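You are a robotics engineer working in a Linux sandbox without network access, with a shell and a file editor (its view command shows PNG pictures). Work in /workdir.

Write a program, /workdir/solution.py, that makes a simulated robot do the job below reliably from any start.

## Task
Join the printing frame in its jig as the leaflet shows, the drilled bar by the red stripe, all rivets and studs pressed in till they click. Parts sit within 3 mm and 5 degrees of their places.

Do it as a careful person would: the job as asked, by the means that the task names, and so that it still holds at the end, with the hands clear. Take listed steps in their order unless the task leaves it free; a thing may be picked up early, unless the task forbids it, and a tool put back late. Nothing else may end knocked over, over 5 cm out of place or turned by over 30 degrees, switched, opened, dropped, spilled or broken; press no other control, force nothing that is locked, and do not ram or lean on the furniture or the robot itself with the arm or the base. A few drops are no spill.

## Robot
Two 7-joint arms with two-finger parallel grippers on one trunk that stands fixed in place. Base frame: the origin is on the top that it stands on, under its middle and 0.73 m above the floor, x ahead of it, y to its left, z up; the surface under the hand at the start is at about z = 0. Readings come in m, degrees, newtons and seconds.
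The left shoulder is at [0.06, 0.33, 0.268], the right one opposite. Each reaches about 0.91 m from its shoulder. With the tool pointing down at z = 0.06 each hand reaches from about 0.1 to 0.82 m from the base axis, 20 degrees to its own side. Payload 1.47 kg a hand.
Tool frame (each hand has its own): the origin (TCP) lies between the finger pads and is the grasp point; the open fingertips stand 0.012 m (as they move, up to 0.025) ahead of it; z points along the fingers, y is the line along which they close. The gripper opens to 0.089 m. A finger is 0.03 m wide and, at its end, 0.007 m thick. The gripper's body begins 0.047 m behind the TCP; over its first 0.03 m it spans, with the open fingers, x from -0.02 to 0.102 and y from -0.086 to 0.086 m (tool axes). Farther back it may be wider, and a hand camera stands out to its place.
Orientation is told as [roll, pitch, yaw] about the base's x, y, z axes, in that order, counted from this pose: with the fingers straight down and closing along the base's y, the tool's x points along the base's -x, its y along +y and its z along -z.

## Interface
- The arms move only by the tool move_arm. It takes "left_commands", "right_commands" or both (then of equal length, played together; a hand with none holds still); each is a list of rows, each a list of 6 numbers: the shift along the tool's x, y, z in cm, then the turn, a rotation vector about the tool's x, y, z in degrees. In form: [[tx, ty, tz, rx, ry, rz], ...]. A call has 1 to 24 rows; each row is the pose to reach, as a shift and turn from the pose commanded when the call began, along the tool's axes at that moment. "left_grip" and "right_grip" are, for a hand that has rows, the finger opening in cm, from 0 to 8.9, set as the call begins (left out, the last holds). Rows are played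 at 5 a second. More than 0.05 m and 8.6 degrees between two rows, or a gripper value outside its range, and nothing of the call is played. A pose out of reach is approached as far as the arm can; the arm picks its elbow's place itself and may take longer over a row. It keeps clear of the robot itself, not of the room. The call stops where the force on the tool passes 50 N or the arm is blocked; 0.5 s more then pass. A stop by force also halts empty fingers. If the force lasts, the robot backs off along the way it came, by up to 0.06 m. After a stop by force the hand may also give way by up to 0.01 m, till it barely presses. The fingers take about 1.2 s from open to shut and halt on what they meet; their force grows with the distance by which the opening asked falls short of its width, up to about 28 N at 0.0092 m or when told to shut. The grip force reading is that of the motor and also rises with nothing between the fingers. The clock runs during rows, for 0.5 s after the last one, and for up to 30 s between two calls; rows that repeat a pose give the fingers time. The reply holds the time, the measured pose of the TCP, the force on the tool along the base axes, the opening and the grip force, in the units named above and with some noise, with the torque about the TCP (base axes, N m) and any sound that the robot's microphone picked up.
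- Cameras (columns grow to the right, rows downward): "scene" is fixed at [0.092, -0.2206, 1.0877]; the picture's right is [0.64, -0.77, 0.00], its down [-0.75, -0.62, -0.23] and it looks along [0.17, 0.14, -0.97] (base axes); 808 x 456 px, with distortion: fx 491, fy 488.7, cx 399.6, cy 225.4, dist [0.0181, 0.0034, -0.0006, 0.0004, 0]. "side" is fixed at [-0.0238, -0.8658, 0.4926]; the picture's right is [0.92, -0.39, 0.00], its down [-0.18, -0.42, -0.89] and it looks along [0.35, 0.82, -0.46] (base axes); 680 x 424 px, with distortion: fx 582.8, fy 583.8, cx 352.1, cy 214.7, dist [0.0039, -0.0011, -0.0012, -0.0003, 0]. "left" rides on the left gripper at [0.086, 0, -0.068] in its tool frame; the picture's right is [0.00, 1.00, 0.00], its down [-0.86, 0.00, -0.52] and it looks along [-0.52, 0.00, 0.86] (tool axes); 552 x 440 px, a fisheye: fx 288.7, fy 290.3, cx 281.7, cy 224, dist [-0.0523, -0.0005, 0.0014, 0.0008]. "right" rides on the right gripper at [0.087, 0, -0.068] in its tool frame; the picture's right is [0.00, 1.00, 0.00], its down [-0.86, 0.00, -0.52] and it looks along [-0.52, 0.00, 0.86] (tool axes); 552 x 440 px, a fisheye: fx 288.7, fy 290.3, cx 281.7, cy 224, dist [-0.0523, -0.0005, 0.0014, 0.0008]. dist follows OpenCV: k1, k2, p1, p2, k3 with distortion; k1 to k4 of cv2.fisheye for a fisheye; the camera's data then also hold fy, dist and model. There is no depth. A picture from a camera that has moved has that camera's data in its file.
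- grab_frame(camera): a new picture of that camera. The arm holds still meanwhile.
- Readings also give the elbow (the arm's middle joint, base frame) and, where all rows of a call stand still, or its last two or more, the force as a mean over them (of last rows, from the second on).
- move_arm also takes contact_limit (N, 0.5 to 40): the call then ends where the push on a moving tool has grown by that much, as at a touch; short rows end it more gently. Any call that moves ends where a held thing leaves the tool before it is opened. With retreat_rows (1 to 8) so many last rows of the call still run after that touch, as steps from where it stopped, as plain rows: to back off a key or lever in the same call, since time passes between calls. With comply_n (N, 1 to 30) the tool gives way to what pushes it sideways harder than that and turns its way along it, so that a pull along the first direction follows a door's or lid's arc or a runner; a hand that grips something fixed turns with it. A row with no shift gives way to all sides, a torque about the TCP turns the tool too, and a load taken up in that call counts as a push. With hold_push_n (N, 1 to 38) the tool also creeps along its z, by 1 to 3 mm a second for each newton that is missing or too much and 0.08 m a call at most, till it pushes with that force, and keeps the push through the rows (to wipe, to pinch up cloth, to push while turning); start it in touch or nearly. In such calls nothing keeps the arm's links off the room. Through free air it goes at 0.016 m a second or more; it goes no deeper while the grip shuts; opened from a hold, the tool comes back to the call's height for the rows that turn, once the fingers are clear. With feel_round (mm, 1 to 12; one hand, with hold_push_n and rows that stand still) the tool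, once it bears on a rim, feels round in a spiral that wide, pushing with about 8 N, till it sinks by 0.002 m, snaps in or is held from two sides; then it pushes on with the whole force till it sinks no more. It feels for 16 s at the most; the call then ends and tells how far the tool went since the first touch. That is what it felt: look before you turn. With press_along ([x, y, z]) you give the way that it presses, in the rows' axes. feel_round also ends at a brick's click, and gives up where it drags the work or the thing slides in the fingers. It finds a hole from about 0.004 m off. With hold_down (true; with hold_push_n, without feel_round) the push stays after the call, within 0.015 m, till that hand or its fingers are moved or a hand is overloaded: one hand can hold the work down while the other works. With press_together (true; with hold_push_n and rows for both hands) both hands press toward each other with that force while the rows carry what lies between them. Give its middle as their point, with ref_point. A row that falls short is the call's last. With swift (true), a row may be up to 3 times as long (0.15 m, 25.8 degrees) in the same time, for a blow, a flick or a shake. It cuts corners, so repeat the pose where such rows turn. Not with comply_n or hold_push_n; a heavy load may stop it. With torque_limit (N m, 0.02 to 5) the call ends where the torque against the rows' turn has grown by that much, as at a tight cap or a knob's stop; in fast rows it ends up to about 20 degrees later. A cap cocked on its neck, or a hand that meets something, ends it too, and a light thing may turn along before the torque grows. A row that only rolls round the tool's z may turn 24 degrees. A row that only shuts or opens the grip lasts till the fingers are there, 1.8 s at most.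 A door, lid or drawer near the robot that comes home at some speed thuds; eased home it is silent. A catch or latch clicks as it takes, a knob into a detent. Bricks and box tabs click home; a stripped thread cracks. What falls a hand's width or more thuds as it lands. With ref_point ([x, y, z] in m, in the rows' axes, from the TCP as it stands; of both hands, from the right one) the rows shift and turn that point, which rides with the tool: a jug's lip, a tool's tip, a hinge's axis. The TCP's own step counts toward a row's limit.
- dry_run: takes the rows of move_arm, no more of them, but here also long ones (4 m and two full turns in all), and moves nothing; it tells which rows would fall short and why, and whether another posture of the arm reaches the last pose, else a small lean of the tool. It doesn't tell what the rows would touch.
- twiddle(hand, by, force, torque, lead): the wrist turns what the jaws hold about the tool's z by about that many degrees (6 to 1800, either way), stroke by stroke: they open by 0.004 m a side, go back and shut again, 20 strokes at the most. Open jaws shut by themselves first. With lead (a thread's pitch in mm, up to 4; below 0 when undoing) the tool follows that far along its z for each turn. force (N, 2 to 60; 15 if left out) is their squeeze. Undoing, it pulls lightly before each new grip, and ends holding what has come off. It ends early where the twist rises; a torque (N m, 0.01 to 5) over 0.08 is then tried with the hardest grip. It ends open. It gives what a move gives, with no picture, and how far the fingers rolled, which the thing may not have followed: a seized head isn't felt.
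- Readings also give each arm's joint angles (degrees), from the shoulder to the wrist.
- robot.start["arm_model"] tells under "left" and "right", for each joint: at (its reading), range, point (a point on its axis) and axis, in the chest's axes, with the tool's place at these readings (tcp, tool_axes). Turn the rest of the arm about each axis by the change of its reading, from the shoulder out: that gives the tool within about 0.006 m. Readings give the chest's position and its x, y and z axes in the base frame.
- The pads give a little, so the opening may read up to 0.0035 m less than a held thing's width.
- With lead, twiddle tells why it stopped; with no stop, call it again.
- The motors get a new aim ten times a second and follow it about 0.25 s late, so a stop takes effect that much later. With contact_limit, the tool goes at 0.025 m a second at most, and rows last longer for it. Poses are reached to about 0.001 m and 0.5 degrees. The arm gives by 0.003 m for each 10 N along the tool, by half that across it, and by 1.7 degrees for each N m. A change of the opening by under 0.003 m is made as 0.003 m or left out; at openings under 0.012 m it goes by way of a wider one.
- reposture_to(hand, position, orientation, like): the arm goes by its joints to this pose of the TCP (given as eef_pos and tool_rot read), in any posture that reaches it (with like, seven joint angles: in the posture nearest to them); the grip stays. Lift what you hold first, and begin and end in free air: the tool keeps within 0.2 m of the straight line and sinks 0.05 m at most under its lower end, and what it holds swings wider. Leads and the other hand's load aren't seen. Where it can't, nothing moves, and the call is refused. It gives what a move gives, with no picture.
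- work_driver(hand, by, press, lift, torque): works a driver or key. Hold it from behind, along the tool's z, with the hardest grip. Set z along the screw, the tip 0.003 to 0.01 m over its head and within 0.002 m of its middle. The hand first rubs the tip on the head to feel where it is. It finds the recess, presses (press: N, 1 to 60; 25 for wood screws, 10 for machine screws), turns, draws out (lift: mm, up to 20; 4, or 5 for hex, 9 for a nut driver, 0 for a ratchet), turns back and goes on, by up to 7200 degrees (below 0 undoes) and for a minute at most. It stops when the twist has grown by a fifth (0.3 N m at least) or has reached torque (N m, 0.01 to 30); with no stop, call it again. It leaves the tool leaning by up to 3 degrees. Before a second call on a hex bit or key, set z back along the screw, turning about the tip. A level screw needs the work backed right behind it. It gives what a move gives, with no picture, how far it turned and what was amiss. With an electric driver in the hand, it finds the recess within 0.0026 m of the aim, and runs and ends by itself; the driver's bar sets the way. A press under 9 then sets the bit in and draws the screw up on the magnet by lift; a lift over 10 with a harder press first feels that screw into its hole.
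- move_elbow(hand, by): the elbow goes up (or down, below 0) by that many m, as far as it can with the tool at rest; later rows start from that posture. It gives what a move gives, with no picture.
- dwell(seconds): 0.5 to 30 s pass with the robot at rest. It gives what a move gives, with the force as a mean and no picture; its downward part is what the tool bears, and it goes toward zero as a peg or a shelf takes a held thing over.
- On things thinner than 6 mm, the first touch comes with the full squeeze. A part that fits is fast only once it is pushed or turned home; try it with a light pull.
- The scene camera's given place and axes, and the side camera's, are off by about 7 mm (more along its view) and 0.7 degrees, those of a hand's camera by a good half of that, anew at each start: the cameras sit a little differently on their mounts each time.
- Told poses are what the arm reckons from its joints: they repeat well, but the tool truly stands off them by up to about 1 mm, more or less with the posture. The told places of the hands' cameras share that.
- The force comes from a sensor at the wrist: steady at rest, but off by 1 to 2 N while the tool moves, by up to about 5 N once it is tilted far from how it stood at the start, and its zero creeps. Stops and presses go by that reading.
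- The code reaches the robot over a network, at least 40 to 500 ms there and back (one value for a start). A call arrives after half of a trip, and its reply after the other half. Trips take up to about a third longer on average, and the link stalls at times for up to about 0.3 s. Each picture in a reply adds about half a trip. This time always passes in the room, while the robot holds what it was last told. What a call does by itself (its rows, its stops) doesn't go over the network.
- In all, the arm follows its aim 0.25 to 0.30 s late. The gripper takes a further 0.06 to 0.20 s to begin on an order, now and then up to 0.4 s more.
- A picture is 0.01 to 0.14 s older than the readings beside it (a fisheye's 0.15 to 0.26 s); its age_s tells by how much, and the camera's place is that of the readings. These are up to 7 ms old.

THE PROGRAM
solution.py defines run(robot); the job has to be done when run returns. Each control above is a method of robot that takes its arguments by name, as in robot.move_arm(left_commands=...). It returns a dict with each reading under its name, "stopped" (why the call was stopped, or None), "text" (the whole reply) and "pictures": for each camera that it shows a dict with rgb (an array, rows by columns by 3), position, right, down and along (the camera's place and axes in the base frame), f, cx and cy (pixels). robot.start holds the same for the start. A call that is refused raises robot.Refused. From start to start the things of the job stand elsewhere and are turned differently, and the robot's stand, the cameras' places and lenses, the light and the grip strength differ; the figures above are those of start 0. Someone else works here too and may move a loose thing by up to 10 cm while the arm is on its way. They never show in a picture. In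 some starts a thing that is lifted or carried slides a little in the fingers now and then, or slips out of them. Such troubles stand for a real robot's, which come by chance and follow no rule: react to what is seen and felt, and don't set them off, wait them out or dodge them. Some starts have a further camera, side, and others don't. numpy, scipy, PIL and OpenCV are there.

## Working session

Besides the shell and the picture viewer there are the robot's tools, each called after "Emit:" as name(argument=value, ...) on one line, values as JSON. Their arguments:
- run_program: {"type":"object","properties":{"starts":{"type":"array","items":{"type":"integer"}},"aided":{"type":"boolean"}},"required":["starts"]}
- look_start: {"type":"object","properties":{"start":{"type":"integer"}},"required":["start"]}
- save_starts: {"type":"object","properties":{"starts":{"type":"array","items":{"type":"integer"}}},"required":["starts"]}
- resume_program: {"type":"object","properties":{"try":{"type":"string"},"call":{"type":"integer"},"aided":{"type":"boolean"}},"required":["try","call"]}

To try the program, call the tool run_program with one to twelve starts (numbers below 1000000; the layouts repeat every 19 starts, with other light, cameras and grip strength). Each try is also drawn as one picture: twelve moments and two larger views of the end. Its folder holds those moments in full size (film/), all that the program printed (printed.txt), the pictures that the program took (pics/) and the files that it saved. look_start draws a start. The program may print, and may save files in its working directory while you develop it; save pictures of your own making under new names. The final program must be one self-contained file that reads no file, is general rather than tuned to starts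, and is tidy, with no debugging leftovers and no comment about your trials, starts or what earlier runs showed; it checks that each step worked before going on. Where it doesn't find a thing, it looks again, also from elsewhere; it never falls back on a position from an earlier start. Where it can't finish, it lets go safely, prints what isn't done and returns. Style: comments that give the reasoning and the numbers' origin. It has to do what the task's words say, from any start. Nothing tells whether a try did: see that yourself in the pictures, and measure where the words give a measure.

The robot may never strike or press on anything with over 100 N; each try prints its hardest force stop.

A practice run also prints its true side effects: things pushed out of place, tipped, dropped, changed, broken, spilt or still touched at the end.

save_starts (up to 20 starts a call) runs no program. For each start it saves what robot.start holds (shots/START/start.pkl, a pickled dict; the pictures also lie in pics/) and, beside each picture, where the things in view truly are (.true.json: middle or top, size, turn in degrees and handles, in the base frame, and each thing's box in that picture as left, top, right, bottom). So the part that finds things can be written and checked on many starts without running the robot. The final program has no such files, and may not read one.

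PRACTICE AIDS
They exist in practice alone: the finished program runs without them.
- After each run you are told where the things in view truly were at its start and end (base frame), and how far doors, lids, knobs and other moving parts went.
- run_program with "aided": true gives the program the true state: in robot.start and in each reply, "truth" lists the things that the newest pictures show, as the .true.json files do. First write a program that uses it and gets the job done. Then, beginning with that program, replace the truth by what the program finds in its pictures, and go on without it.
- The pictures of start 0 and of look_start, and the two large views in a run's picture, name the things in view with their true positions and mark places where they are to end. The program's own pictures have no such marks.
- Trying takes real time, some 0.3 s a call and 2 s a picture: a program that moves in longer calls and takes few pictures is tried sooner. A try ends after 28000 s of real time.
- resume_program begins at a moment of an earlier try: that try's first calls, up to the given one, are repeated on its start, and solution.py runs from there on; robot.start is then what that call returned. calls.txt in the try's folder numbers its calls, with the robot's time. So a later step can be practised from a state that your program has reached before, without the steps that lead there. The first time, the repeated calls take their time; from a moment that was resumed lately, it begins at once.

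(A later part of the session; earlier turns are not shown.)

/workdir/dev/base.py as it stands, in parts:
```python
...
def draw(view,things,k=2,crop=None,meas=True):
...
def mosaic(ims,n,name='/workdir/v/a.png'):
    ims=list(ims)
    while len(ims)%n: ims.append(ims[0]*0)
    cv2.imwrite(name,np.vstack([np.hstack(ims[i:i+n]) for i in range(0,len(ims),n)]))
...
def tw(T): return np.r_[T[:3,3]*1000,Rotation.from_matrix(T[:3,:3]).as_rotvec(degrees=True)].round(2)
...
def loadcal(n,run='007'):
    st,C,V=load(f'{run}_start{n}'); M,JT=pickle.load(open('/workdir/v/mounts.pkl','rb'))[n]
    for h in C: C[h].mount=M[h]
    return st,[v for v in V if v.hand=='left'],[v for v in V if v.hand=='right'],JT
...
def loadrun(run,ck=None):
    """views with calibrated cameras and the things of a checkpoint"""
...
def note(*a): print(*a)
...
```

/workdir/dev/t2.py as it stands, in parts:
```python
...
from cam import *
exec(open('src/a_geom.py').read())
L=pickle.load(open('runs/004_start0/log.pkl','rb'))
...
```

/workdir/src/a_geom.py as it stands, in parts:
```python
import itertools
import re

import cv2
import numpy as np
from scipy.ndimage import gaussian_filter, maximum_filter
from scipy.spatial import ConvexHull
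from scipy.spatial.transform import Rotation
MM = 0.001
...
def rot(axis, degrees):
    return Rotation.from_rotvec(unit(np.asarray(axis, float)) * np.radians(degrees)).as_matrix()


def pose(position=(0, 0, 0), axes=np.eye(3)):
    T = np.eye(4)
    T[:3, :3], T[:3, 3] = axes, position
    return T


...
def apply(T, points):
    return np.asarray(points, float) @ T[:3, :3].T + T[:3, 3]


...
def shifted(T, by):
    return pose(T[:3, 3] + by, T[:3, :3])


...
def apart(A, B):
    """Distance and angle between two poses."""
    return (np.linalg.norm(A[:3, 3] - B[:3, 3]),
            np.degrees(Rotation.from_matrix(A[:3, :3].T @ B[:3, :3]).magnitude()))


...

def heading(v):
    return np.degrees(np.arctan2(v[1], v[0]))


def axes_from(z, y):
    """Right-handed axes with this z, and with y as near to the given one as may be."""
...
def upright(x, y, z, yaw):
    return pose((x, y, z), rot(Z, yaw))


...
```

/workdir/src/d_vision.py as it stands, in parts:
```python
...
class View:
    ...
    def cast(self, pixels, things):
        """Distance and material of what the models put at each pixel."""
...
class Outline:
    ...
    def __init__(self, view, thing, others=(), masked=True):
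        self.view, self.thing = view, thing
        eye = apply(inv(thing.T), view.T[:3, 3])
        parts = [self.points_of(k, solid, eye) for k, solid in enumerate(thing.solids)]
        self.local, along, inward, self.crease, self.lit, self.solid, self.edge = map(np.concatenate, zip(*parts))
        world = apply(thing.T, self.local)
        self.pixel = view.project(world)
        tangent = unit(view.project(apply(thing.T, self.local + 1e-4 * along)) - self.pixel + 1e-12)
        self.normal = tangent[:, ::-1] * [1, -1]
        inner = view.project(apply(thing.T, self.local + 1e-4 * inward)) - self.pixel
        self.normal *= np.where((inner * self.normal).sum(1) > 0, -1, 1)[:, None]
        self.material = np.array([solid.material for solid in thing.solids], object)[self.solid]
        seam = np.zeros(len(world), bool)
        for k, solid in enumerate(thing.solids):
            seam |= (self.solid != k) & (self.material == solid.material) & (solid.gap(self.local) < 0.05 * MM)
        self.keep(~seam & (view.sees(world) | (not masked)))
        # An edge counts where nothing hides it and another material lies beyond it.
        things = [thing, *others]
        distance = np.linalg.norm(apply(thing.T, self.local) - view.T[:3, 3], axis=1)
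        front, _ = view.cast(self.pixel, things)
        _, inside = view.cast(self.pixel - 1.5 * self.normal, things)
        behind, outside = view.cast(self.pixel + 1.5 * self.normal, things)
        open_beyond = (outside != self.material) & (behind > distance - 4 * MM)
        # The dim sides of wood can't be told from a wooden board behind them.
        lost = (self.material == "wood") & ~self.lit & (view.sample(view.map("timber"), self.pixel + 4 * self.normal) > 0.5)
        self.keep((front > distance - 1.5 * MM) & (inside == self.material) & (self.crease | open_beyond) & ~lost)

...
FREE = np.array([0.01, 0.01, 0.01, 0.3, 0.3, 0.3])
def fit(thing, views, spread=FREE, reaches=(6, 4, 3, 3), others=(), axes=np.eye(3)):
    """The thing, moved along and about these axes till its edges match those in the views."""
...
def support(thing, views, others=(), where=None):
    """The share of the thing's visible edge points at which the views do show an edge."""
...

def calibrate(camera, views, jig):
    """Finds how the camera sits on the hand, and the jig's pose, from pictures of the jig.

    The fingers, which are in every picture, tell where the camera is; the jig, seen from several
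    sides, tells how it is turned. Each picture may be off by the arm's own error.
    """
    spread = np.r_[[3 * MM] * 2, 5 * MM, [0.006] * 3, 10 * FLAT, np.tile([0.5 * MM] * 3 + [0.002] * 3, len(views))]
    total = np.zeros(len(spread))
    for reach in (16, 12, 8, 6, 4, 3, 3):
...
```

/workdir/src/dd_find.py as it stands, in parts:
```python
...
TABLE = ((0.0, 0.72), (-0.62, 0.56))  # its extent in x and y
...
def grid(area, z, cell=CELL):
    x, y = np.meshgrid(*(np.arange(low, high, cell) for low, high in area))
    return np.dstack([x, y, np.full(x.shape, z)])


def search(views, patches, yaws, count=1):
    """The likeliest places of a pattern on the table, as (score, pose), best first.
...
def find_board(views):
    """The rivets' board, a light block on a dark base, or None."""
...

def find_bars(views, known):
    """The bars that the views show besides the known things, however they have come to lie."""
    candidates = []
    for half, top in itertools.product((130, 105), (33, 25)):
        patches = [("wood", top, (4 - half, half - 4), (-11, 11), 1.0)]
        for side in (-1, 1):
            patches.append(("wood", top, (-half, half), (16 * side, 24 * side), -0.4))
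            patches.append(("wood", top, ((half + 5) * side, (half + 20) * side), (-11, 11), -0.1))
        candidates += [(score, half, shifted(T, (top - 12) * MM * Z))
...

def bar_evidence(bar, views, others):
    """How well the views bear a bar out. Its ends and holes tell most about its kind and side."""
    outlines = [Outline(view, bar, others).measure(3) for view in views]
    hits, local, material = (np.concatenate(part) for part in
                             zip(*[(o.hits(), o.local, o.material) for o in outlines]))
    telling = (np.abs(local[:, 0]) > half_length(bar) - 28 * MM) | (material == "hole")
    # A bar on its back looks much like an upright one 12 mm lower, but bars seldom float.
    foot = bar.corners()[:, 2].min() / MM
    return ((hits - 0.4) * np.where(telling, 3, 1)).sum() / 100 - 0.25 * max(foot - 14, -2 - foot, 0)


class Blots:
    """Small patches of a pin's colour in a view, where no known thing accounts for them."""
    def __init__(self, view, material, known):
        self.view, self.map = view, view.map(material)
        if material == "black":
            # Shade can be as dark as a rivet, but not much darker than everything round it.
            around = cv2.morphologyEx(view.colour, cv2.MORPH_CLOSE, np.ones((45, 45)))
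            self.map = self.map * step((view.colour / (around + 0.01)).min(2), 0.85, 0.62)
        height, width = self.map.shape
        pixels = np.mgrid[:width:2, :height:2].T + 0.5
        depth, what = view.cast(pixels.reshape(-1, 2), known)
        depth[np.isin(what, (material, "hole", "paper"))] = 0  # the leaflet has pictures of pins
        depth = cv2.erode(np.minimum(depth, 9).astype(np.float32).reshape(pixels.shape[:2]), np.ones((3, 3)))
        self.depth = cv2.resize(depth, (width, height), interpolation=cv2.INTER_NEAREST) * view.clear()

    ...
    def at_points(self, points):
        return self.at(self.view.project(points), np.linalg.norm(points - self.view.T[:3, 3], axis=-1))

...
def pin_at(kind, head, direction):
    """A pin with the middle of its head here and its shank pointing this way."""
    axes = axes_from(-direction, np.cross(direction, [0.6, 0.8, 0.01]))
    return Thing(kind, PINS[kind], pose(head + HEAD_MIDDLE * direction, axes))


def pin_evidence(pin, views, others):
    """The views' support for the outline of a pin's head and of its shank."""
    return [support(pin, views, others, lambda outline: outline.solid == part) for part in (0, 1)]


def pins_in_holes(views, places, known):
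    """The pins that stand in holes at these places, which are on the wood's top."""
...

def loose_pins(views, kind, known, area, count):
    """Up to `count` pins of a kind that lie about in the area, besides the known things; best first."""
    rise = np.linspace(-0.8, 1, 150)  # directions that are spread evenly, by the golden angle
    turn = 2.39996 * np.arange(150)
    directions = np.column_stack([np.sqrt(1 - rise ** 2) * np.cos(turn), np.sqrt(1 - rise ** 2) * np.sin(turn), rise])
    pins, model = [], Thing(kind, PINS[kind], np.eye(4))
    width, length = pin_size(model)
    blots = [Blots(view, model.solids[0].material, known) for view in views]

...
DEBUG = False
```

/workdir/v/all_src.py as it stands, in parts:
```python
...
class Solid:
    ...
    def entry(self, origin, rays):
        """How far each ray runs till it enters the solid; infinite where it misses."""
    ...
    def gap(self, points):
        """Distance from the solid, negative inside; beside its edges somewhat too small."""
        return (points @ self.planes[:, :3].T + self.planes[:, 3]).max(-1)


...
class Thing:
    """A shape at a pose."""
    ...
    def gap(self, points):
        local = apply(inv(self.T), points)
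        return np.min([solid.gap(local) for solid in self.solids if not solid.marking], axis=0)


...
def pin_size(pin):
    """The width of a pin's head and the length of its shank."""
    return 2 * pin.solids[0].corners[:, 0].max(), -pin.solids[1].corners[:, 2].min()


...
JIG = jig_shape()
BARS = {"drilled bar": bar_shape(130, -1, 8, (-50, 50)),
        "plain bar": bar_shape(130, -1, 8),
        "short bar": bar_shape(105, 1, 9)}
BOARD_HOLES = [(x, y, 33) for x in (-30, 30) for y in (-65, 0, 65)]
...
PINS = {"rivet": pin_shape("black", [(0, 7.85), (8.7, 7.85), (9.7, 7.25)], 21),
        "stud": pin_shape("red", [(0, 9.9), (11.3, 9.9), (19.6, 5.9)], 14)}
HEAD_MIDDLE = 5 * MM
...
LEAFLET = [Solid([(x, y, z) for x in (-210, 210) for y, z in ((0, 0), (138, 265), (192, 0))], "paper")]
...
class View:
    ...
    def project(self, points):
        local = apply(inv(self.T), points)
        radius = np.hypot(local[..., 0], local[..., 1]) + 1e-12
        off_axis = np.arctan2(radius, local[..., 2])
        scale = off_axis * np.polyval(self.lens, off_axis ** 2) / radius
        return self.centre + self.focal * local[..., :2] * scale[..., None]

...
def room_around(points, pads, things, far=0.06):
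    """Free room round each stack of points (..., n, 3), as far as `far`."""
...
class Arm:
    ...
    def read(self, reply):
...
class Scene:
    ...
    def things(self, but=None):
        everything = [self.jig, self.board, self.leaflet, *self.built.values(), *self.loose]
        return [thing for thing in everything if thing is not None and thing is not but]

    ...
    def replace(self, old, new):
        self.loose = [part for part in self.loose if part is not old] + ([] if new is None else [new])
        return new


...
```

```bash
cd /workdir; cp -r src v/src_backup_1; python - <<'EOF'
import re
def sub(path, old, new, count=1):
    s=open(path).read(); assert old in s, (path, old); open(path,'w').write(s.replace(old,new,count))
sub('src/a_geom.py','import itertools\nimport re\n','import collections\nimport itertools\nimport re\n')
sub('src/a_geom.py','from scipy.ndimage import gaussian_filter, maximum_filter\n','')
sub('src/a_geom.py','''def heading(v):
    return np.degrees(np.arctan2(v[1], v[0]))


''','')
# what the fingers hold hides things in every view
sub('src/d_vision.py','things = [thing, *others]\n','things = [thing, *others, *view.held]\n')
sub('src/d_vision.py','''def calibrate(camera''','''def best_fit(guesses, views, spread, reaches, others, axes=np.eye(3), enough=0.7):
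    """The best supported of the fits that begin at these guesses, and its support."""
    best, most = None, -1
    for guess in guesses:
        thing = fit(guess, views, spread, reaches, others, axes)
        share = support(thing, views, others)
        if share > most + 0.03:
            best, most = thing, share
        if most > enough:
            break
    return best, most


def calibrate(camera''')
s=open('src/dd_find.py').read()
a=s.index('def find_bars'); b=s.index('def bar_evidence')
s=s[:a]+'''def find_bars(views, known, spot, radius, count):
    """Up to `count` bars round a spot, besides the known things, however they have come to lie."""
    candidates = []
    # Their tops are this high on the table, on the timber board or the jig's plate, and on other things.
    for half, top in itertools.product((130, 105), (25, 34, 46, 58)):
        patches = [("wood", top, (4 - half, half - 4), (-11, 11), 1.0)]
        for side in (-1, 1):
            patches.append(("wood", top, (-half, half), (16 * side, 24 * side), -0.4))
            patches.append(("wood", top, ((half + 5) * side, (half + 20) * side), (-11, 11), -0.1))
        candidates += [(score, half, shifted(T, (top - 12) * MM * Z))
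                       for score, T in search(views, patches, np.arange(0, 180, 3), 12)
                       if score > 0.2 and np.linalg.norm((T[:3, 3] - spot)[:2]) < radius]
    bars, tried = [], []
    for score, _, T in sorted(candidates, key=lambda candidate: -candidate[0]):
        others, spine = [*known, *bars], np.outer(np.linspace(-75 * MM, 75 * MM, 16), X)
        taken = [np.median(thing.gap(apply(T, spine))) < 3 * MM for thing in others if thing.kind != "jig"]
        if any(taken) or any(apart(T, U)[0] < 0.025 and abs(T[:3, 0] @ U[:3, 0]) > 0.98 for U in tried):
            continue
        if len(bars) == count or len(tried) == count + 8:
            break
        # The length that the search preferred isn't trusted: every kind of bar is tried at the
        # best place that was found for its own length, on each of its four faces.
        fits = []
        for kind, solids in BARS.items():
            near = [(other, U) for other, half, U in candidates if (half == 105) == (kind == "short bar")
                    and abs((U[:3, 3] - T[:3, 3]) @ T[:3, 1]) < 12 * MM and apart(U, T)[0] < 0.06]
            for roll in (0, 90, 180, 270) if near else ():
                U = max(near, key=lambda candidate: candidate[0])[1] @ pose(axes=rot(X, roll))
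                bar = fit(Thing(kind, solids, U), views, FREE, (10, 6, 3), others)
                fits.append((bar_evidence(bar, views, others), bar))
        bar = fit(max(fits, key=lambda entry: entry[0])[1], views, FREE, (4, 3, 3), others)
        note('  bar', tw(bar.T), ' '.join('%s%.1f' % (b.kind[0], e) for e, b in fits), round(score, 2), round(support(bar, views, others), 2))
        tried.append(T)
        if room_around(apply(bar.T, spine), 0, others) > 5 * MM and support(bar, views, others) > 0.55:
            bars.append(bar)
    return bars


'''+s[b:]
s=s.replace('depth, what = view.cast(pixels.reshape(-1, 2), known)','depth, what = view.cast(pixels.reshape(-1, 2), known + view.held)')
s=re.sub(r"    if DEBUG: print\('leaflet'.*\n","    note('leaflet', np.round([score, x, y, yaw], 3))\n",s)
a=s.index('def loose_pins')
s=s[:a]+'''def loose_pin(views, kind, known, spot, radius):
    """The likeliest pin of a kind that lies about round a spot, besides the known things, or None."""
    rise = np.linspace(-0.9, 1, 160)  # directions that are spread evenly, by the golden angle
    turn = 2.39996 * np.arange(160)
    directions = np.column_stack([np.sqrt(1 - rise ** 2) * np.cos(turn), np.sqrt(1 - rise ** 2) * np.sin(turn), rise])
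    model = Thing(kind, PINS[kind], np.eye(4))
    width, length = pin_size(model)
    blots = [Blots(view, model.solids[0].material, known) for view in views]

    def clearance(points):
        return np.minimum(points[:, 2], room_around(points[:, None], 0, known))

    # A head can only be where all views that see the place show its colour, and it lies on something.
    area = [(max(at - radius, low), min(at + radius, high)) for at, (low, high) in zip(spot, TABLE)]
    heads = np.array([grid(area, z, 2 * MM) for z in np.arange(4 * MM, 56 * MM, 2 * MM)]).reshape(-1, 3)
    lookers = np.zeros(len(heads))
    for blot in blots:
        colour, seen = blot.at_points(heads)
        heads, lookers = (values[(colour > 0.4) | ~seen] for values in (heads, lookers + seen))
    heads = heads[lookers >= 2]
    height = clearance(heads)
    heads, height = (values[(height > 3.5 * MM) & (height < 22 * MM)] for values in (heads, height))
    if not len(heads):
        return None
    scores = []
    for direction in directions:
        tips = heads + (length + HEAD_MIDDLE) * direction
        match = np.mean([blot.match(heads, tips, width / 2) for blot in blots], axis=0)
        scores.append(match - (clearance(tips) < -2 * MM))
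    scores = np.transpose(scores) - np.maximum(height - 11 * MM, 0)[:, None] / 0.05
    best, most = None, 0.9
    for _ in range(6):
        i, k = np.unravel_index(scores.argmax(), scores.shape)
        if scores[i, k] < 0.45 or most > 1.35:
            break
        guess = pin_at(kind, heads[i], directions[k])
        pin = fit(guess, views, FREE * [0.3, 0.3, 0.3, 1, 1, 1], (5, 4, 3, 3), known)
        evidence = pin_evidence(pin, views, known)
        note('  pin', np.round(heads[i] / MM), directions[k].round(2), scores[i, k].round(2), np.round(evidence, 2), tw(pin.T)[:3], (-pin.T[:3, 2]).round(2))
        scores[np.ix_(np.linalg.norm(heads - heads[i], axis=1) < 8 * MM, directions @ directions[k] > 0.8)] = -1
        if evidence[0] > 0.35 and sum(evidence) > most:
            best, most = pin, sum(evidence)
    return best
'''
open('src/dd_find.py','w').write(s)
EOF
cat > dev/t11.py <<'EOF'
exec(open('/workdir/dev/base.py').read())
def allpins(views,known,spot,r,n):
    pins=[]
    while len(pins)<n:
        p=loose_pin(views,'rivet',known+pins,spot,r)
        if p is None: break
        pins.append(p); print('->',tw(p.T)[:3],(-p.T[:3,2]).round(2))
    return pins
st,V,sc=loadrun('009')
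views=V[-3:]; P=np.array([0.296,-0.212,0.008])
known=[sc.jig,sc.board,sc.leaflet,*sc.built.values()]
t0=time.time();pins=allpins(views,known,P,0.045,4); print(time.time()-t0)
ims=[draw(v,pins,k=3,crop=(P,450)) for v in views]
views=V[11:14]; S=np.array([0.33,-0.35,0])
known=[sc.jig,sc.board,sc.leaflet]+[t for t in loadrun('009',54)[2].loose[:3]]
t0=time.time();pins=allpins(views,known,S,0.22,4);print(time.time()-t0)
ims+=[draw(v,pins,k=2,crop=((0.33,-0.33,0),600)) for v in views]
mosaic([cv2.resize(i,(500,500)) for i in ims],3)
for n in (12,15,9,17):
    st,L,R,JT=loadcal(n); print('==',n,[(t['centre'],t['tilt']) for t in st['truth'] if 'push' in t['name']])
    t=[t for t in st['truth'] if 'leaflet' in t['name']][0]
    views=R[5:8]; board=find_board(views); known=[Thing('jig',JIG,JT['right'] if isinstance(JT,dict) else JT),board,Thing('leaflet',LEAFLET,upright(*t['centre'][:2],0,t['yaw'])@pose((0,-0.096,0)))]
    known+=pins_in_holes(views,apply(board.T,np.array(BOARD_HOLES)*MM),known)
    t0=time.time();pins=allpins(views,known,S,0.22,5-(len(known)-5));print(len(pins),len(known)-3,time.time()-t0)
EOF
time python dev/t11.py 2>&1 | cut -c1-200
```

```text
  pin [ 303. -203.    8.] [-0.48  0.82 -0.33] 0.78 [0.71 0.75] [ 299.43 -200.21    7.69] [-0.45  0.87 -0.21]
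-> [ 299.43 -200.21    7.69] [-0.45  0.87 -0.21]
  pin [ 285. -225.    6.] [0.86 0.51 0.1 ] 0.86 [0.23 0.11] [ 290.69 -221.65    6.83] [0.86 0.52 0.  ]
  pin [ 285. -221.    6.] [ 0.86 -0.48 -0.18] 0.77 [0.74 0.75] [ 291.45 -223.95    7.54] [ 0.88 -0.42 -0.22]
-> [ 291.45 -223.95    7.54] [ 0.88 -0.42 -0.22]
  pin [ 307. -215.   18.] [-0.72  0.03 -0.7 ] 0.66 [0.12 0.13] [ 302.73 -216.02   13.38] [-0.62  0.03 -0.78]
  pin [ 301. -215.   10.] [-0.22  0.95  0.24] 0.63 [0.06 0.23] [ 299.93 -210.57   10.75] [-0.19  0.97  0.16]
  pin [ 301. -219.    4.] [0.31 0.42 0.86] 0.62 [0.05 0.18] [ 302.76 -215.48    9.51] [0.29 0.43 0.86]
  pin [ 305. -215.   18.] [-0.48 -0.58 -0.66] 0.61 [0.18 0.16] [ 301.86 -217.83   15.08] [-0.39 -0.52 -0.76]
  pin [ 303. -215.   10.] [-0.16  0.89 -0.42] 0.59 [0.06 0.27] [ 302.91 -210.08    7.7 ] [-0.16  0.96 -0.24]
  pin [ 303. -215.    8.] [ 0.32 -0.87 -0.37] 0.58 [0.09 0.17] [ 303.62 -218.49    4.03] [ 0.23 -0.93 -0.3 ]
2.1895620822906494
  pin [ 288. -222.   10.] [ 0.86 -0.48 -0.18] 0.94 [0.78 0.79] [ 291.23 -223.74    6.66] [ 0.89 -0.42 -0.19]
-> [ 291.23 -223.74    6.66] [ 0.89 -0.42 -0.19]
  pin [ 302. -206.    4.] [-0.43  0.9   0.08] 0.93 [0.84 0.81] [ 299.1  -199.68    6.49] [-0.43  0.86 -0.27]
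-> [ 299.1  -199.68    6.49] [-0.43  0.86 -0.27]
  pin [ 364. -436.    4.] [0.31 0.9  0.29] 0.81 [0.53 0.05] [ 364.8  -431.79    6.4 ] [0.29 0.92 0.26]
  pin [ 380. -426.    4.] [-0.75 -0.64  0.15] 0.81 [0.47 0.62] [ 375.72 -428.59    7.35] [-0.76 -0.65  0.05]
  pin [ 362. -436.    8.] [ 0.78  0.55 -0.3 ] 0.79 [0.75 0.83] [ 367.11 -434.2     6.68] [0.94 0.34 0.04]
-> [ 367.11 -434.2     6.68] [0.94 0.34 0.04]
  pin [ 372. -424.    4.] [0.09 0.29 0.95] 0.75 [0.13 0.31] [ 373.86 -422.73    8.8 ] [0.08 0.28 0.96]
  pin [ 216. -164.   20.] [ 0.4  -0.25  0.88] 0.73 [0.28 0.36] [ 218.18 -165.84   23.85] [ 0.37 -0.24  0.9 ]
  pin [ 210. -162.   16.] [-0.7   0.69  0.18] 0.71 [0.27 0.31] [ 207.   -159.16   15.16] [-0.68  0.71  0.18]
  pin [ 214. -132.   20.] [-0.39  0.56 -0.73] 0.7 [0.12 0.  ] [ 210.44 -128.69   16.67] [-0.39  0.56 -0.74]
  pin [ 220. -132.   28.] [-0.63  0.44 -0.64] 0.7 [0.12 0.19] [ 218.87 -129.98   22.63] [-0.76  0.38 -0.53]
  pin [ 220. -164.   20.] [-0.39  0.56 -0.73] 0.68 [0.33 0.24] [ 217.63 -161.15   15.  ] [-0.48  0.25 -0.84]
9.131564855575562
== 12 [([0.259, -0.222, 0.007], 78), ([0.257, -0.406, 0.007], 78), ([0.361, -0.225, 0.007], 78), ([0.351, -0.383, 0.016], 78)]
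  pin [ 268. -226.   10.] [-0.82  0.42 -0.39] 0.99 [0.81 0.81] [ 263.71 -223.51    6.5 ] [-0.88  0.39 -0.28]
-> [ 263.71 -223.51    6.5 ] [-0.88  0.39 -0.28]
  pin [ 366. -234.   10.] [-0.48  0.82 -0.33] 0.93 [0.79 0.77] [ 364.21 -228.93    6.15] [-0.49  0.83 -0.25]
-> [ 364.21 -228.93    6.15] [-0.49  0.83 -0.25]
  pin [ 266. -402.   10.] [-0.85 -0.4  -0.35] 0.88 [0.8  0.79] [ 261.34 -403.26    6.19] [-0.86 -0.44 -0.26]
-> [ 261.34 -403.26    6.19] [-0.86 -0.44 -0.26]
  pin [ 358. -392.   14.] [-0.53  0.61  0.58] 0.81 [0.51 0.37] [ 355.17 -386.79   16.25] [-0.53  0.4   0.75]
  pin [ 358. -392.   14.] [-0.6   0.64 -0.48] 0.81 [0.4  0.34] [ 353.92 -388.47   12.11] [-0.66  0.69 -0.3 ]
  pin [ 358. -390.   20.] [-0.09  0.12  0.99] 0.79 [0.5  0.52] [ 358.03 -388.07   21.96] [-0.03  0.05  1.  ]
  pin [ 358. -388.   22.] [ 0.04 -0.48 -0.88] 0.77 [0.5  0.43] [ 358.37 -389.24   16.25] [ 0.09 -0.34 -0.94]
  pin [ 358. -390.   22.] [-0.53  0.61  0.58] 0.74 [0.49 0.22] [ 354.74 -385.39   22.4 ] [-0.64  0.54  0.55]
  pin [ 356. -388.   22.] [-0.34  0.31 -0.89] 0.73 [0.52 0.27] [ 354.81 -385.92   15.63] [-0.65  0.45 -0.61]
-> [ 358.03 -388.07   21.96] [-0.03  0.05  1.  ]
  pin [ 348. -380.   14.] [-0.09  0.12  0.99] 0.62 [0.29 0.39] [ 348.54 -376.73   17.93] [-0.    0.05  1.  ]
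  pin [ 404. -164.   16.] [ 0.97  0.05 -0.24] 0.61 [0.34 0.61] [ 410.39 -161.61   14.3 ] [ 0.97 -0.   -0.24]
  pin [ 208. -132.   16.] [-0.32  0.75 -0.58] 0.6 [0.05 0.  ] [ 206.14 -128.04   13.3 ] [-0.3   0.75 -0.59]
  pin [ 344. -376.   14.] [ 0.74  0.39 -0.55] 0.6 [0.33 0.  ] [ 348.89 -371.5    10.84] [ 0.79  0.47 -0.39]
  pin [ 344. -376.   14.] [0.54 0.36 0.76] 0.6 [0.3 0. ] [ 349.59 -373.27   16.95] [0.38 0.32 0.87]
  pin [ 348. -378.   14.] [ 0.04  0.96 -0.27] 0.58 [0.32 0.  ] [ 349.87 -372.32   11.88] [ 0.03  0.93 -0.36]
4 2 9.412291526794434
== 15 [([0.305, -0.297, 0.012], 51), ([0.316, -0.402, 0.028], 0), ([0.389, -0.294, 0.016], 78), ([0.358, -0.434, 0.015], 71)]
  pin [ 348. -436.   14.] [ 0.9  -0.28 -0.34] 0.91 [0.49 0.69] [ 353.47 -436.37   10.69] [ 0.81 -0.39 -0.43]
  pin [ 300. -308.   14.] [ 0.39  0.69 -0.61] 0.91 [0.69 0.66] [ 302.1  -303.27    8.46] [ 0.34  0.66 -0.67]
-> [ 302.1  -303.27    8.46] [ 0.34  0.66 -0.67]
  pin [ 348. -436.   14.] [ 0.9  -0.28 -0.34] 0.91 [0.49 0.69] [ 353.47 -436.37   10.69] [ 0.81 -0.39 -0.43]
  pin [ 352. -436.   18.] [-0.13  0.43  0.89] 0.89 [0.41 0.17] [ 350.62 -432.41   21.41] [-0.02  0.28  0.96]
  pin [ 380. -300.   14.] [ 0.91  0.39 -0.15] 0.88 [0.46 0.67] [ 384.37 -298.85   10.91] [ 0.91  0.34 -0.24]
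  pin [ 382. -302.   22.] [-0.34  0.31 -0.89] 0.86 [0.39 0.2 ] [ 380.33 -300.32   16.34] [-0.29  0.26 -0.92]
  pin [ 380. -300.   14.] [0.73 0.17 0.67] 0.86 [0.5  0.56] [ 384.29 -299.27   13.3 ] [0.88 0.23 0.41]
  pin [ 350. -436.   14.] [ 0.82 -0.09  0.57] 0.85 [0.47 0.48] [ 354.28 -435.31   15.89] [ 0.85 -0.13  0.5 ]
-> [ 353.47 -436.37   10.69] [ 0.81 -0.39 -0.43]
  pin [ 380. -300.   14.] [ 0.91  0.39 -0.15] 0.88 [0.46 0.67] [ 384.37 -298.85   10.91] [ 0.91  0.34 -0.24]
  pin [ 382. -302.   22.] [-0.34  0.31 -0.89] 0.86 [0.39 0.2 ] [ 380.33 -300.32   16.34] [-0.29  0.26 -0.92]
  pin [ 380. -300.   14.] [0.73 0.17 0.67] 0.86 [0.5  0.56] [ 384.29 -299.27   13.3 ] [0.88 0.23 0.41]
  pin [ 382. -300.   14.] [-0.23 -0.14  0.96] 0.84 [0.37 0.61] [ 380.9  -300.48   17.23] [-0.17 -0.05  0.98]
  pin [ 380. -302.   22.] [ 0.91  0.39 -0.15] 0.83 [0.44 0.65] [ 384.81 -300.43   19.36] [ 0.88  0.36 -0.3 ]
  pin [ 382. -302.   30.] [ 0.74  0.39 -0.55] 0.82 [0.41 0.61] [ 384.79 -301.11   23.23] [ 0.86  0.37 -0.35]
-> [ 384.37 -298.85   10.91] [ 0.91  0.34 -0.24]
  pin [ 166. -132.   30.] [-0.63  0.44 -0.64] 0.57 [0.1  0.06] [ 164.43 -128.98   26.03] [-0.7   0.37 -0.61]
  pin [ 364. -170.   16.] [-0.29 -0.95  0.09] 0.55 [0.29 0.22] [ 362.5  -174.17   15.21] [-0.28 -0.95  0.15]
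  pin [ 162. -132.   32.] [ 0.15 -0.31  0.94] 0.54 [0.12 0.13] [ 162.12 -134.12   36.42] [ 0.19 -0.34  0.92]
  pin [ 362. -176.   16.] [-0.48 -0.58 -0.66] 0.52 [0.16 0.  ] [ 358.5  -179.94   11.27] [-0.52 -0.61 -0.6 ]
  pin [ 362. -176.   16.] [-0.03  0.74 -0.67] 0.52 [0.2 0. ] [ 362.08 -173.32   11.81] [ 0.1   0.79 -0.61]
  pin [ 360. -180.   16.] [-0.49 -0.1   0.87] 0.51 [0.2 0. ] [ 357.76 -180.42   19.79] [-0.47 -0.11  0.87]
3 3 4.366394281387329
== 9 [([0.285, -0.167, 0.016], 180), ([0.301, -0.33, 0.012], 110), ([0.345, -0.227, 0.028], 0), ([0.397, -0.364, 0.007], 78)]
  pin [ 398. -374.   10.] [-0.1   1.   -0.02] 0.99 [0.8  0.82] [ 397.86 -369.32    5.71] [-0.12  0.99  0.01]
-> [ 397.86 -369.32    5.71] [-0.12  0.99  0.01]
  pin [ 304. -340.    6.] [-0.31  0.82  0.49] 0.97 [0.76 0.57] [ 301.57 -335.21    8.66] [-0.29  0.81  0.51]
  pin [ 284. -164.    4.] [ 0.23 -0.69  0.69] 0.94 [0.79 0.61] [ 284.8  -167.99    6.09] [ 0.18 -0.6   0.78]
-> [ 284.8  -167.99    6.09] [ 0.18 -0.6   0.78]
  pin [ 304. -340.    6.] [-0.31  0.82  0.49] 0.97 [0.76 0.57] [ 301.57 -335.21    8.66] [-0.29  0.81  0.51]
  pin [ 304. -340.   14.] [-0.3   0.94 -0.17] 0.93 [0.77 0.39] [ 301.94 -334.95   10.1 ] [-0.35  0.91 -0.23]
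  pin [ 304. -338.   14.] [-0.31  0.82  0.49] 0.91 [0.73 0.56] [ 301.94 -335.16   12.12] [-0.27  0.78  0.57]
  pin [ 302. -340.    6.] [-0.3   0.94 -0.17] 0.9 [0.8  0.22] [ 301.42 -334.92    5.83] [-0.36  0.91 -0.22]
  pin [ 304. -338.    4.] [ 0.15 -0.31  0.94] 0.86 [0.71 0.54] [ 303.58 -339.6    10.51] [ 0.15 -0.18  0.97]
  pin [ 304. -336.   12.] [ 0.21 -0.04  0.98] 0.85 [0.7  0.59] [ 304.17 -338.84   13.73] [ 0.2  -0.03  0.98]
-> [ 301.57 -335.21    8.66] [-0.29  0.81  0.51]
  pin [ 290. -150.   18.] [-0.49 -0.77 -0.41] 0.62 [0.25 0.52] [ 287.75 -152.72   15.82] [-0.4  -0.8  -0.44]
  pin [ 286. -146.   10.] [-0.29 -0.95  0.09] 0.61 [0.23 0.6 ] [ 286.   -151.67    7.92] [-0.28 -0.95  0.12]
  pin [ 286. -150.   18.] [-0.15 -0.93  0.34] 0.57 [0.26 0.44] [ 286.5  -156.73   17.77] [-0.23 -0.92  0.3 ]
  pin [ 282. -150.   16.] [-0.28 -0.78 -0.57] 0.56 [0.25 0.66] [ 282.85 -154.99   13.38] [-0.1  -0.87 -0.49]
  pin [ 282. -152.   20.] [-0.15  0.54 -0.83] 0.54 [0.25 0.  ] [ 281.23 -151.2    14.17] [-0.16  0.6  -0.78]
  pin [ 282. -148.   10.] [-0.64 -0.28  0.71] 0.53 [0.2  0.37] [ 281.27 -149.59   12.47] [-0.75 -0.2   0.63]
3 3 6.820166826248169
== 17 [([0.313, -0.314, 0.028], 0), ([0.26, -0.405, 0.011], 105), ([0.272, -0.208, 0.007], 78), ([0.354, -0.436, 0.016], 78)]
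  pin [ 276. -218.    6.] [-0.3   0.94 -0.17] 1.0 [0.83 0.79] [ 273.77 -212.37    6.03] [-0.33  0.91 -0.24]
-> [ 273.77 -212.37    6.03] [-0.33  0.91 -0.24]
  pin [ 260. -418.   10.] [-0.1   1.   -0.02] 0.92 [0.85 0.75] [ 258.76 -410.52    8.14] [0.04 0.97 0.22]
-> [ 258.76 -410.52    8.14] [0.04 0.97 0.22]
  pin [ 360. -444.   14.] [0.09 0.29 0.95] 0.92 [0.48 0.32] [ 360.79 -442.29   19.09] [0.06 0.24 0.97]
  pin [ 358. -440.   26.] [ 0.04 -0.48 -0.88] 0.91 [0.51 0.44] [ 359.65 -441.95   21.25] [ 0.09 -0.48 -0.87]
  pin [ 358. -442.   22.] [0.09 0.29 0.95] 0.88 [0.45 0.4 ] [ 359.72 -440.53   25.97] [0.05 0.14 0.99]
  pin [ 360. -440.   22.] [-0.56  0.23 -0.79] 0.86 [0.56 0.42] [ 357.48 -439.38   17.68] [-0.7   0.51 -0.5 ]
  pin [ 362. -446.   14.] [-0.7   0.69  0.18] 0.86 [0.6  0.38] [ 357.65 -440.51   14.67] [-0.75  0.66 -0.06]
  pin [ 358. -440.   36.] [0.09 0.29 0.95] 0.85 [0.41 0.28] [ 359.04 -436.54   38.79] [0.03 0.32 0.95]
-> [ 357.65 -440.51   14.67] [-0.75  0.66 -0.06]
  pin [ 218. -166.   22.] [-0.75  0.62 -0.23] 0.67 [0.25 0.11] [ 213.05 -163.02   20.58] [-0.76  0.64 -0.08]
  pin [ 212. -134.   22.] [ 0.39 -0.48  0.78] 0.66 [0.09 0.3 ] [ 214.7  -136.57   25.17] [ 0.38 -0.48  0.8 ]
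  pin [ 404. -166.   20.] [ 0.97  0.05 -0.24] 0.62 [0.31 0.55] [ 409.15 -163.76   17.91] [ 0.97  0.03 -0.25]
  pin [ 222. -166.   22.] [ 0.56  0.2  -0.8 ] 0.62 [0.37 0.54] [ 224.37 -163.36   18.03] [ 0.57  0.28 -0.77]
  pin [ 220. -164.   18.] [ 0.98 -0.16 -0.09] 0.62 [0.34 0.42] [ 224.53 -163.37   17.53] [ 0.99 -0.14 -0.03]
  pin [ 210. -132.   20.] [-0.39  0.56 -0.73] 0.62 [0.08 0.  ] [ 208.53 -130.37   14.92] [-0.31  0.59 -0.75]
-> [ 224.37 -163.36   18.03] [ 0.57  0.28 -0.77]
4 3 8.03787875175476
real	0m45.390s
user	0m51.954s
sys	0m1.152s
```

```bash
cd /workdir; ls src; cat > dev/t13.py <<'EOF'
exec(open('/workdir/dev/base.py').read())
ims=[]
for n,P in ((12,(0.351,-0.383,0.016)),(15,(0.389,-0.294,0.016)),(17,(0.354,-0.436,0.016))):
    st,L,R,JT=loadcal(n); print(n,len(R),[np.round(v.T[:3,3],2) for v in R])
    for v in R[5:8]:
        im=draw(v,[],k=6,crop=(P,330)); ims.append(im)
    v=R[7]; b=Blots(v,'black',[]); m=cv2.resize((b.map*255).astype(np.uint8),None,fx=6,fy=6); c=(v.project(np.array(P))+0.5)*6
    ims.append(cv2.cvtColor(cv2.getRectSubPix(m,(330,330),(float(c[0]),float(c[1]))),cv2.COLOR_GRAY2BGR))
mosaic(ims,4)
EOF
python dev/t13.py
```

```text
a_geom.py
b_shapes.py
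bb_parts.py
c_kin.py
d_vision.py
dd_find.py
e_room.py
f_scene.py
g_job.py
h_pins.py
12 25 [array([ 0.29, -0.01,  0.36]), array([0.15, 0.12, 0.22]), array([0.31, 0.  , 0.3 ]), array([ 0.42, -0.01,  0.28]), array([ 0.31, -0.03,  0.3 ]), array([ 0.32, -0.37,  0.4 ]), array([ 0.39, -0.35,  0.34]), array([ 0.32, -0.33,  0.4 ]), array([ 0.29, -0.32,  0.17]), array([ 0.38, -0.22,  0.16]), array([ 0.29, -0.13,  0.17]), array([ 0.29, -0.5 ,  0.17]), array([ 0.37, -0.41,  0.16]), array([ 0.29, -0.31,  0.17]), array([ 0.39, -0.32,  0.17]), array([ 0.48, -0.23,  0.16]), array([ 0.4 , -0.13,  0.17]), array([ 0.39, -0.48,  0.18]), array([ 0.47, -0.38,  0.17]), array([ 0.39, -0.29,  0.18]), array([ 0.43, -0.39,  0.2 ]), array([ 0.51, -0.3 ,  0.19]), array([ 0.43, -0.2 ,  0.2 ]), array([ 0.43, -0.2 ,  0.2 ]), array([ 0.43, -0.2 ,  0.2 ])]
15 25 [array([ 0.26, -0.03,  0.36]), array([0.12, 0.1 , 0.22]), array([ 0.28, -0.02,  0.3 ]), array([ 0.4 , -0.03,  0.28]), array([ 0.28, -0.05,  0.3 ]), array([ 0.32, -0.37,  0.4 ]), array([ 0.39, -0.35,  0.34]), array([ 0.32, -0.33,  0.4 ]), array([ 0.34, -0.4 ,  0.17]), array([ 0.42, -0.3 ,  0.17]), array([ 0.34, -0.2 ,  0.17]), array([ 0.35, -0.5 ,  0.19]), array([ 0.43, -0.4 ,  0.18]), array([ 0.35, -0.3 ,  0.19]), array([ 0.42, -0.39,  0.18]), array([ 0.51, -0.3 ,  0.17]), array([ 0.43, -0.2 ,  0.18]), array([ 0.39, -0.53,  0.18]), array([ 0.48, -0.44,  0.17]), array([ 0.39, -0.34,  0.18]), array([ 0.47, -0.42,  0.2 ]), array([ 0.55, -0.32,  0.19]), array([ 0.47, -0.22,  0.2 ]), array([ 0.47, -0.22,  0.2 ]), array([ 0.47, -0.23,  0.2 ])]
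17 25 [array([ 0.29, -0.01,  0.35]), array([0.16, 0.12, 0.22]), array([ 0.31, -0.  ,  0.29]), array([ 0.42, -0.01,  0.27]), array([ 0.31, -0.02,  0.29]), array([ 0.32, -0.36,  0.39]), array([ 0.39, -0.35,  0.33]), array([ 0.32, -0.33,  0.39]), array([ 0.34, -0.4 ,  0.18]), array([ 0.42, -0.32,  0.17]), array([ 0.35, -0.23,  0.18]), array([ 0.29, -0.49,  0.17]), array([ 0.37, -0.41,  0.16]), array([ 0.29, -0.32,  0.17]), array([ 0.3 , -0.3 ,  0.16]), array([ 0.38, -0.21,  0.15]), array([ 0.31, -0.12,  0.16]), array([ 0.38, -0.53,  0.17]), array([ 0.46, -0.44,  0.16]), array([ 0.39, -0.35,  0.17]), array([ 0.46, -0.46,  0.19]), array([ 0.54, -0.38,  0.18]), array([ 0.46, -0.29,  0.19]), array([ 0.46, -0.29,  0.19]), array([ 0.46, -0.29,  0.19])]
```

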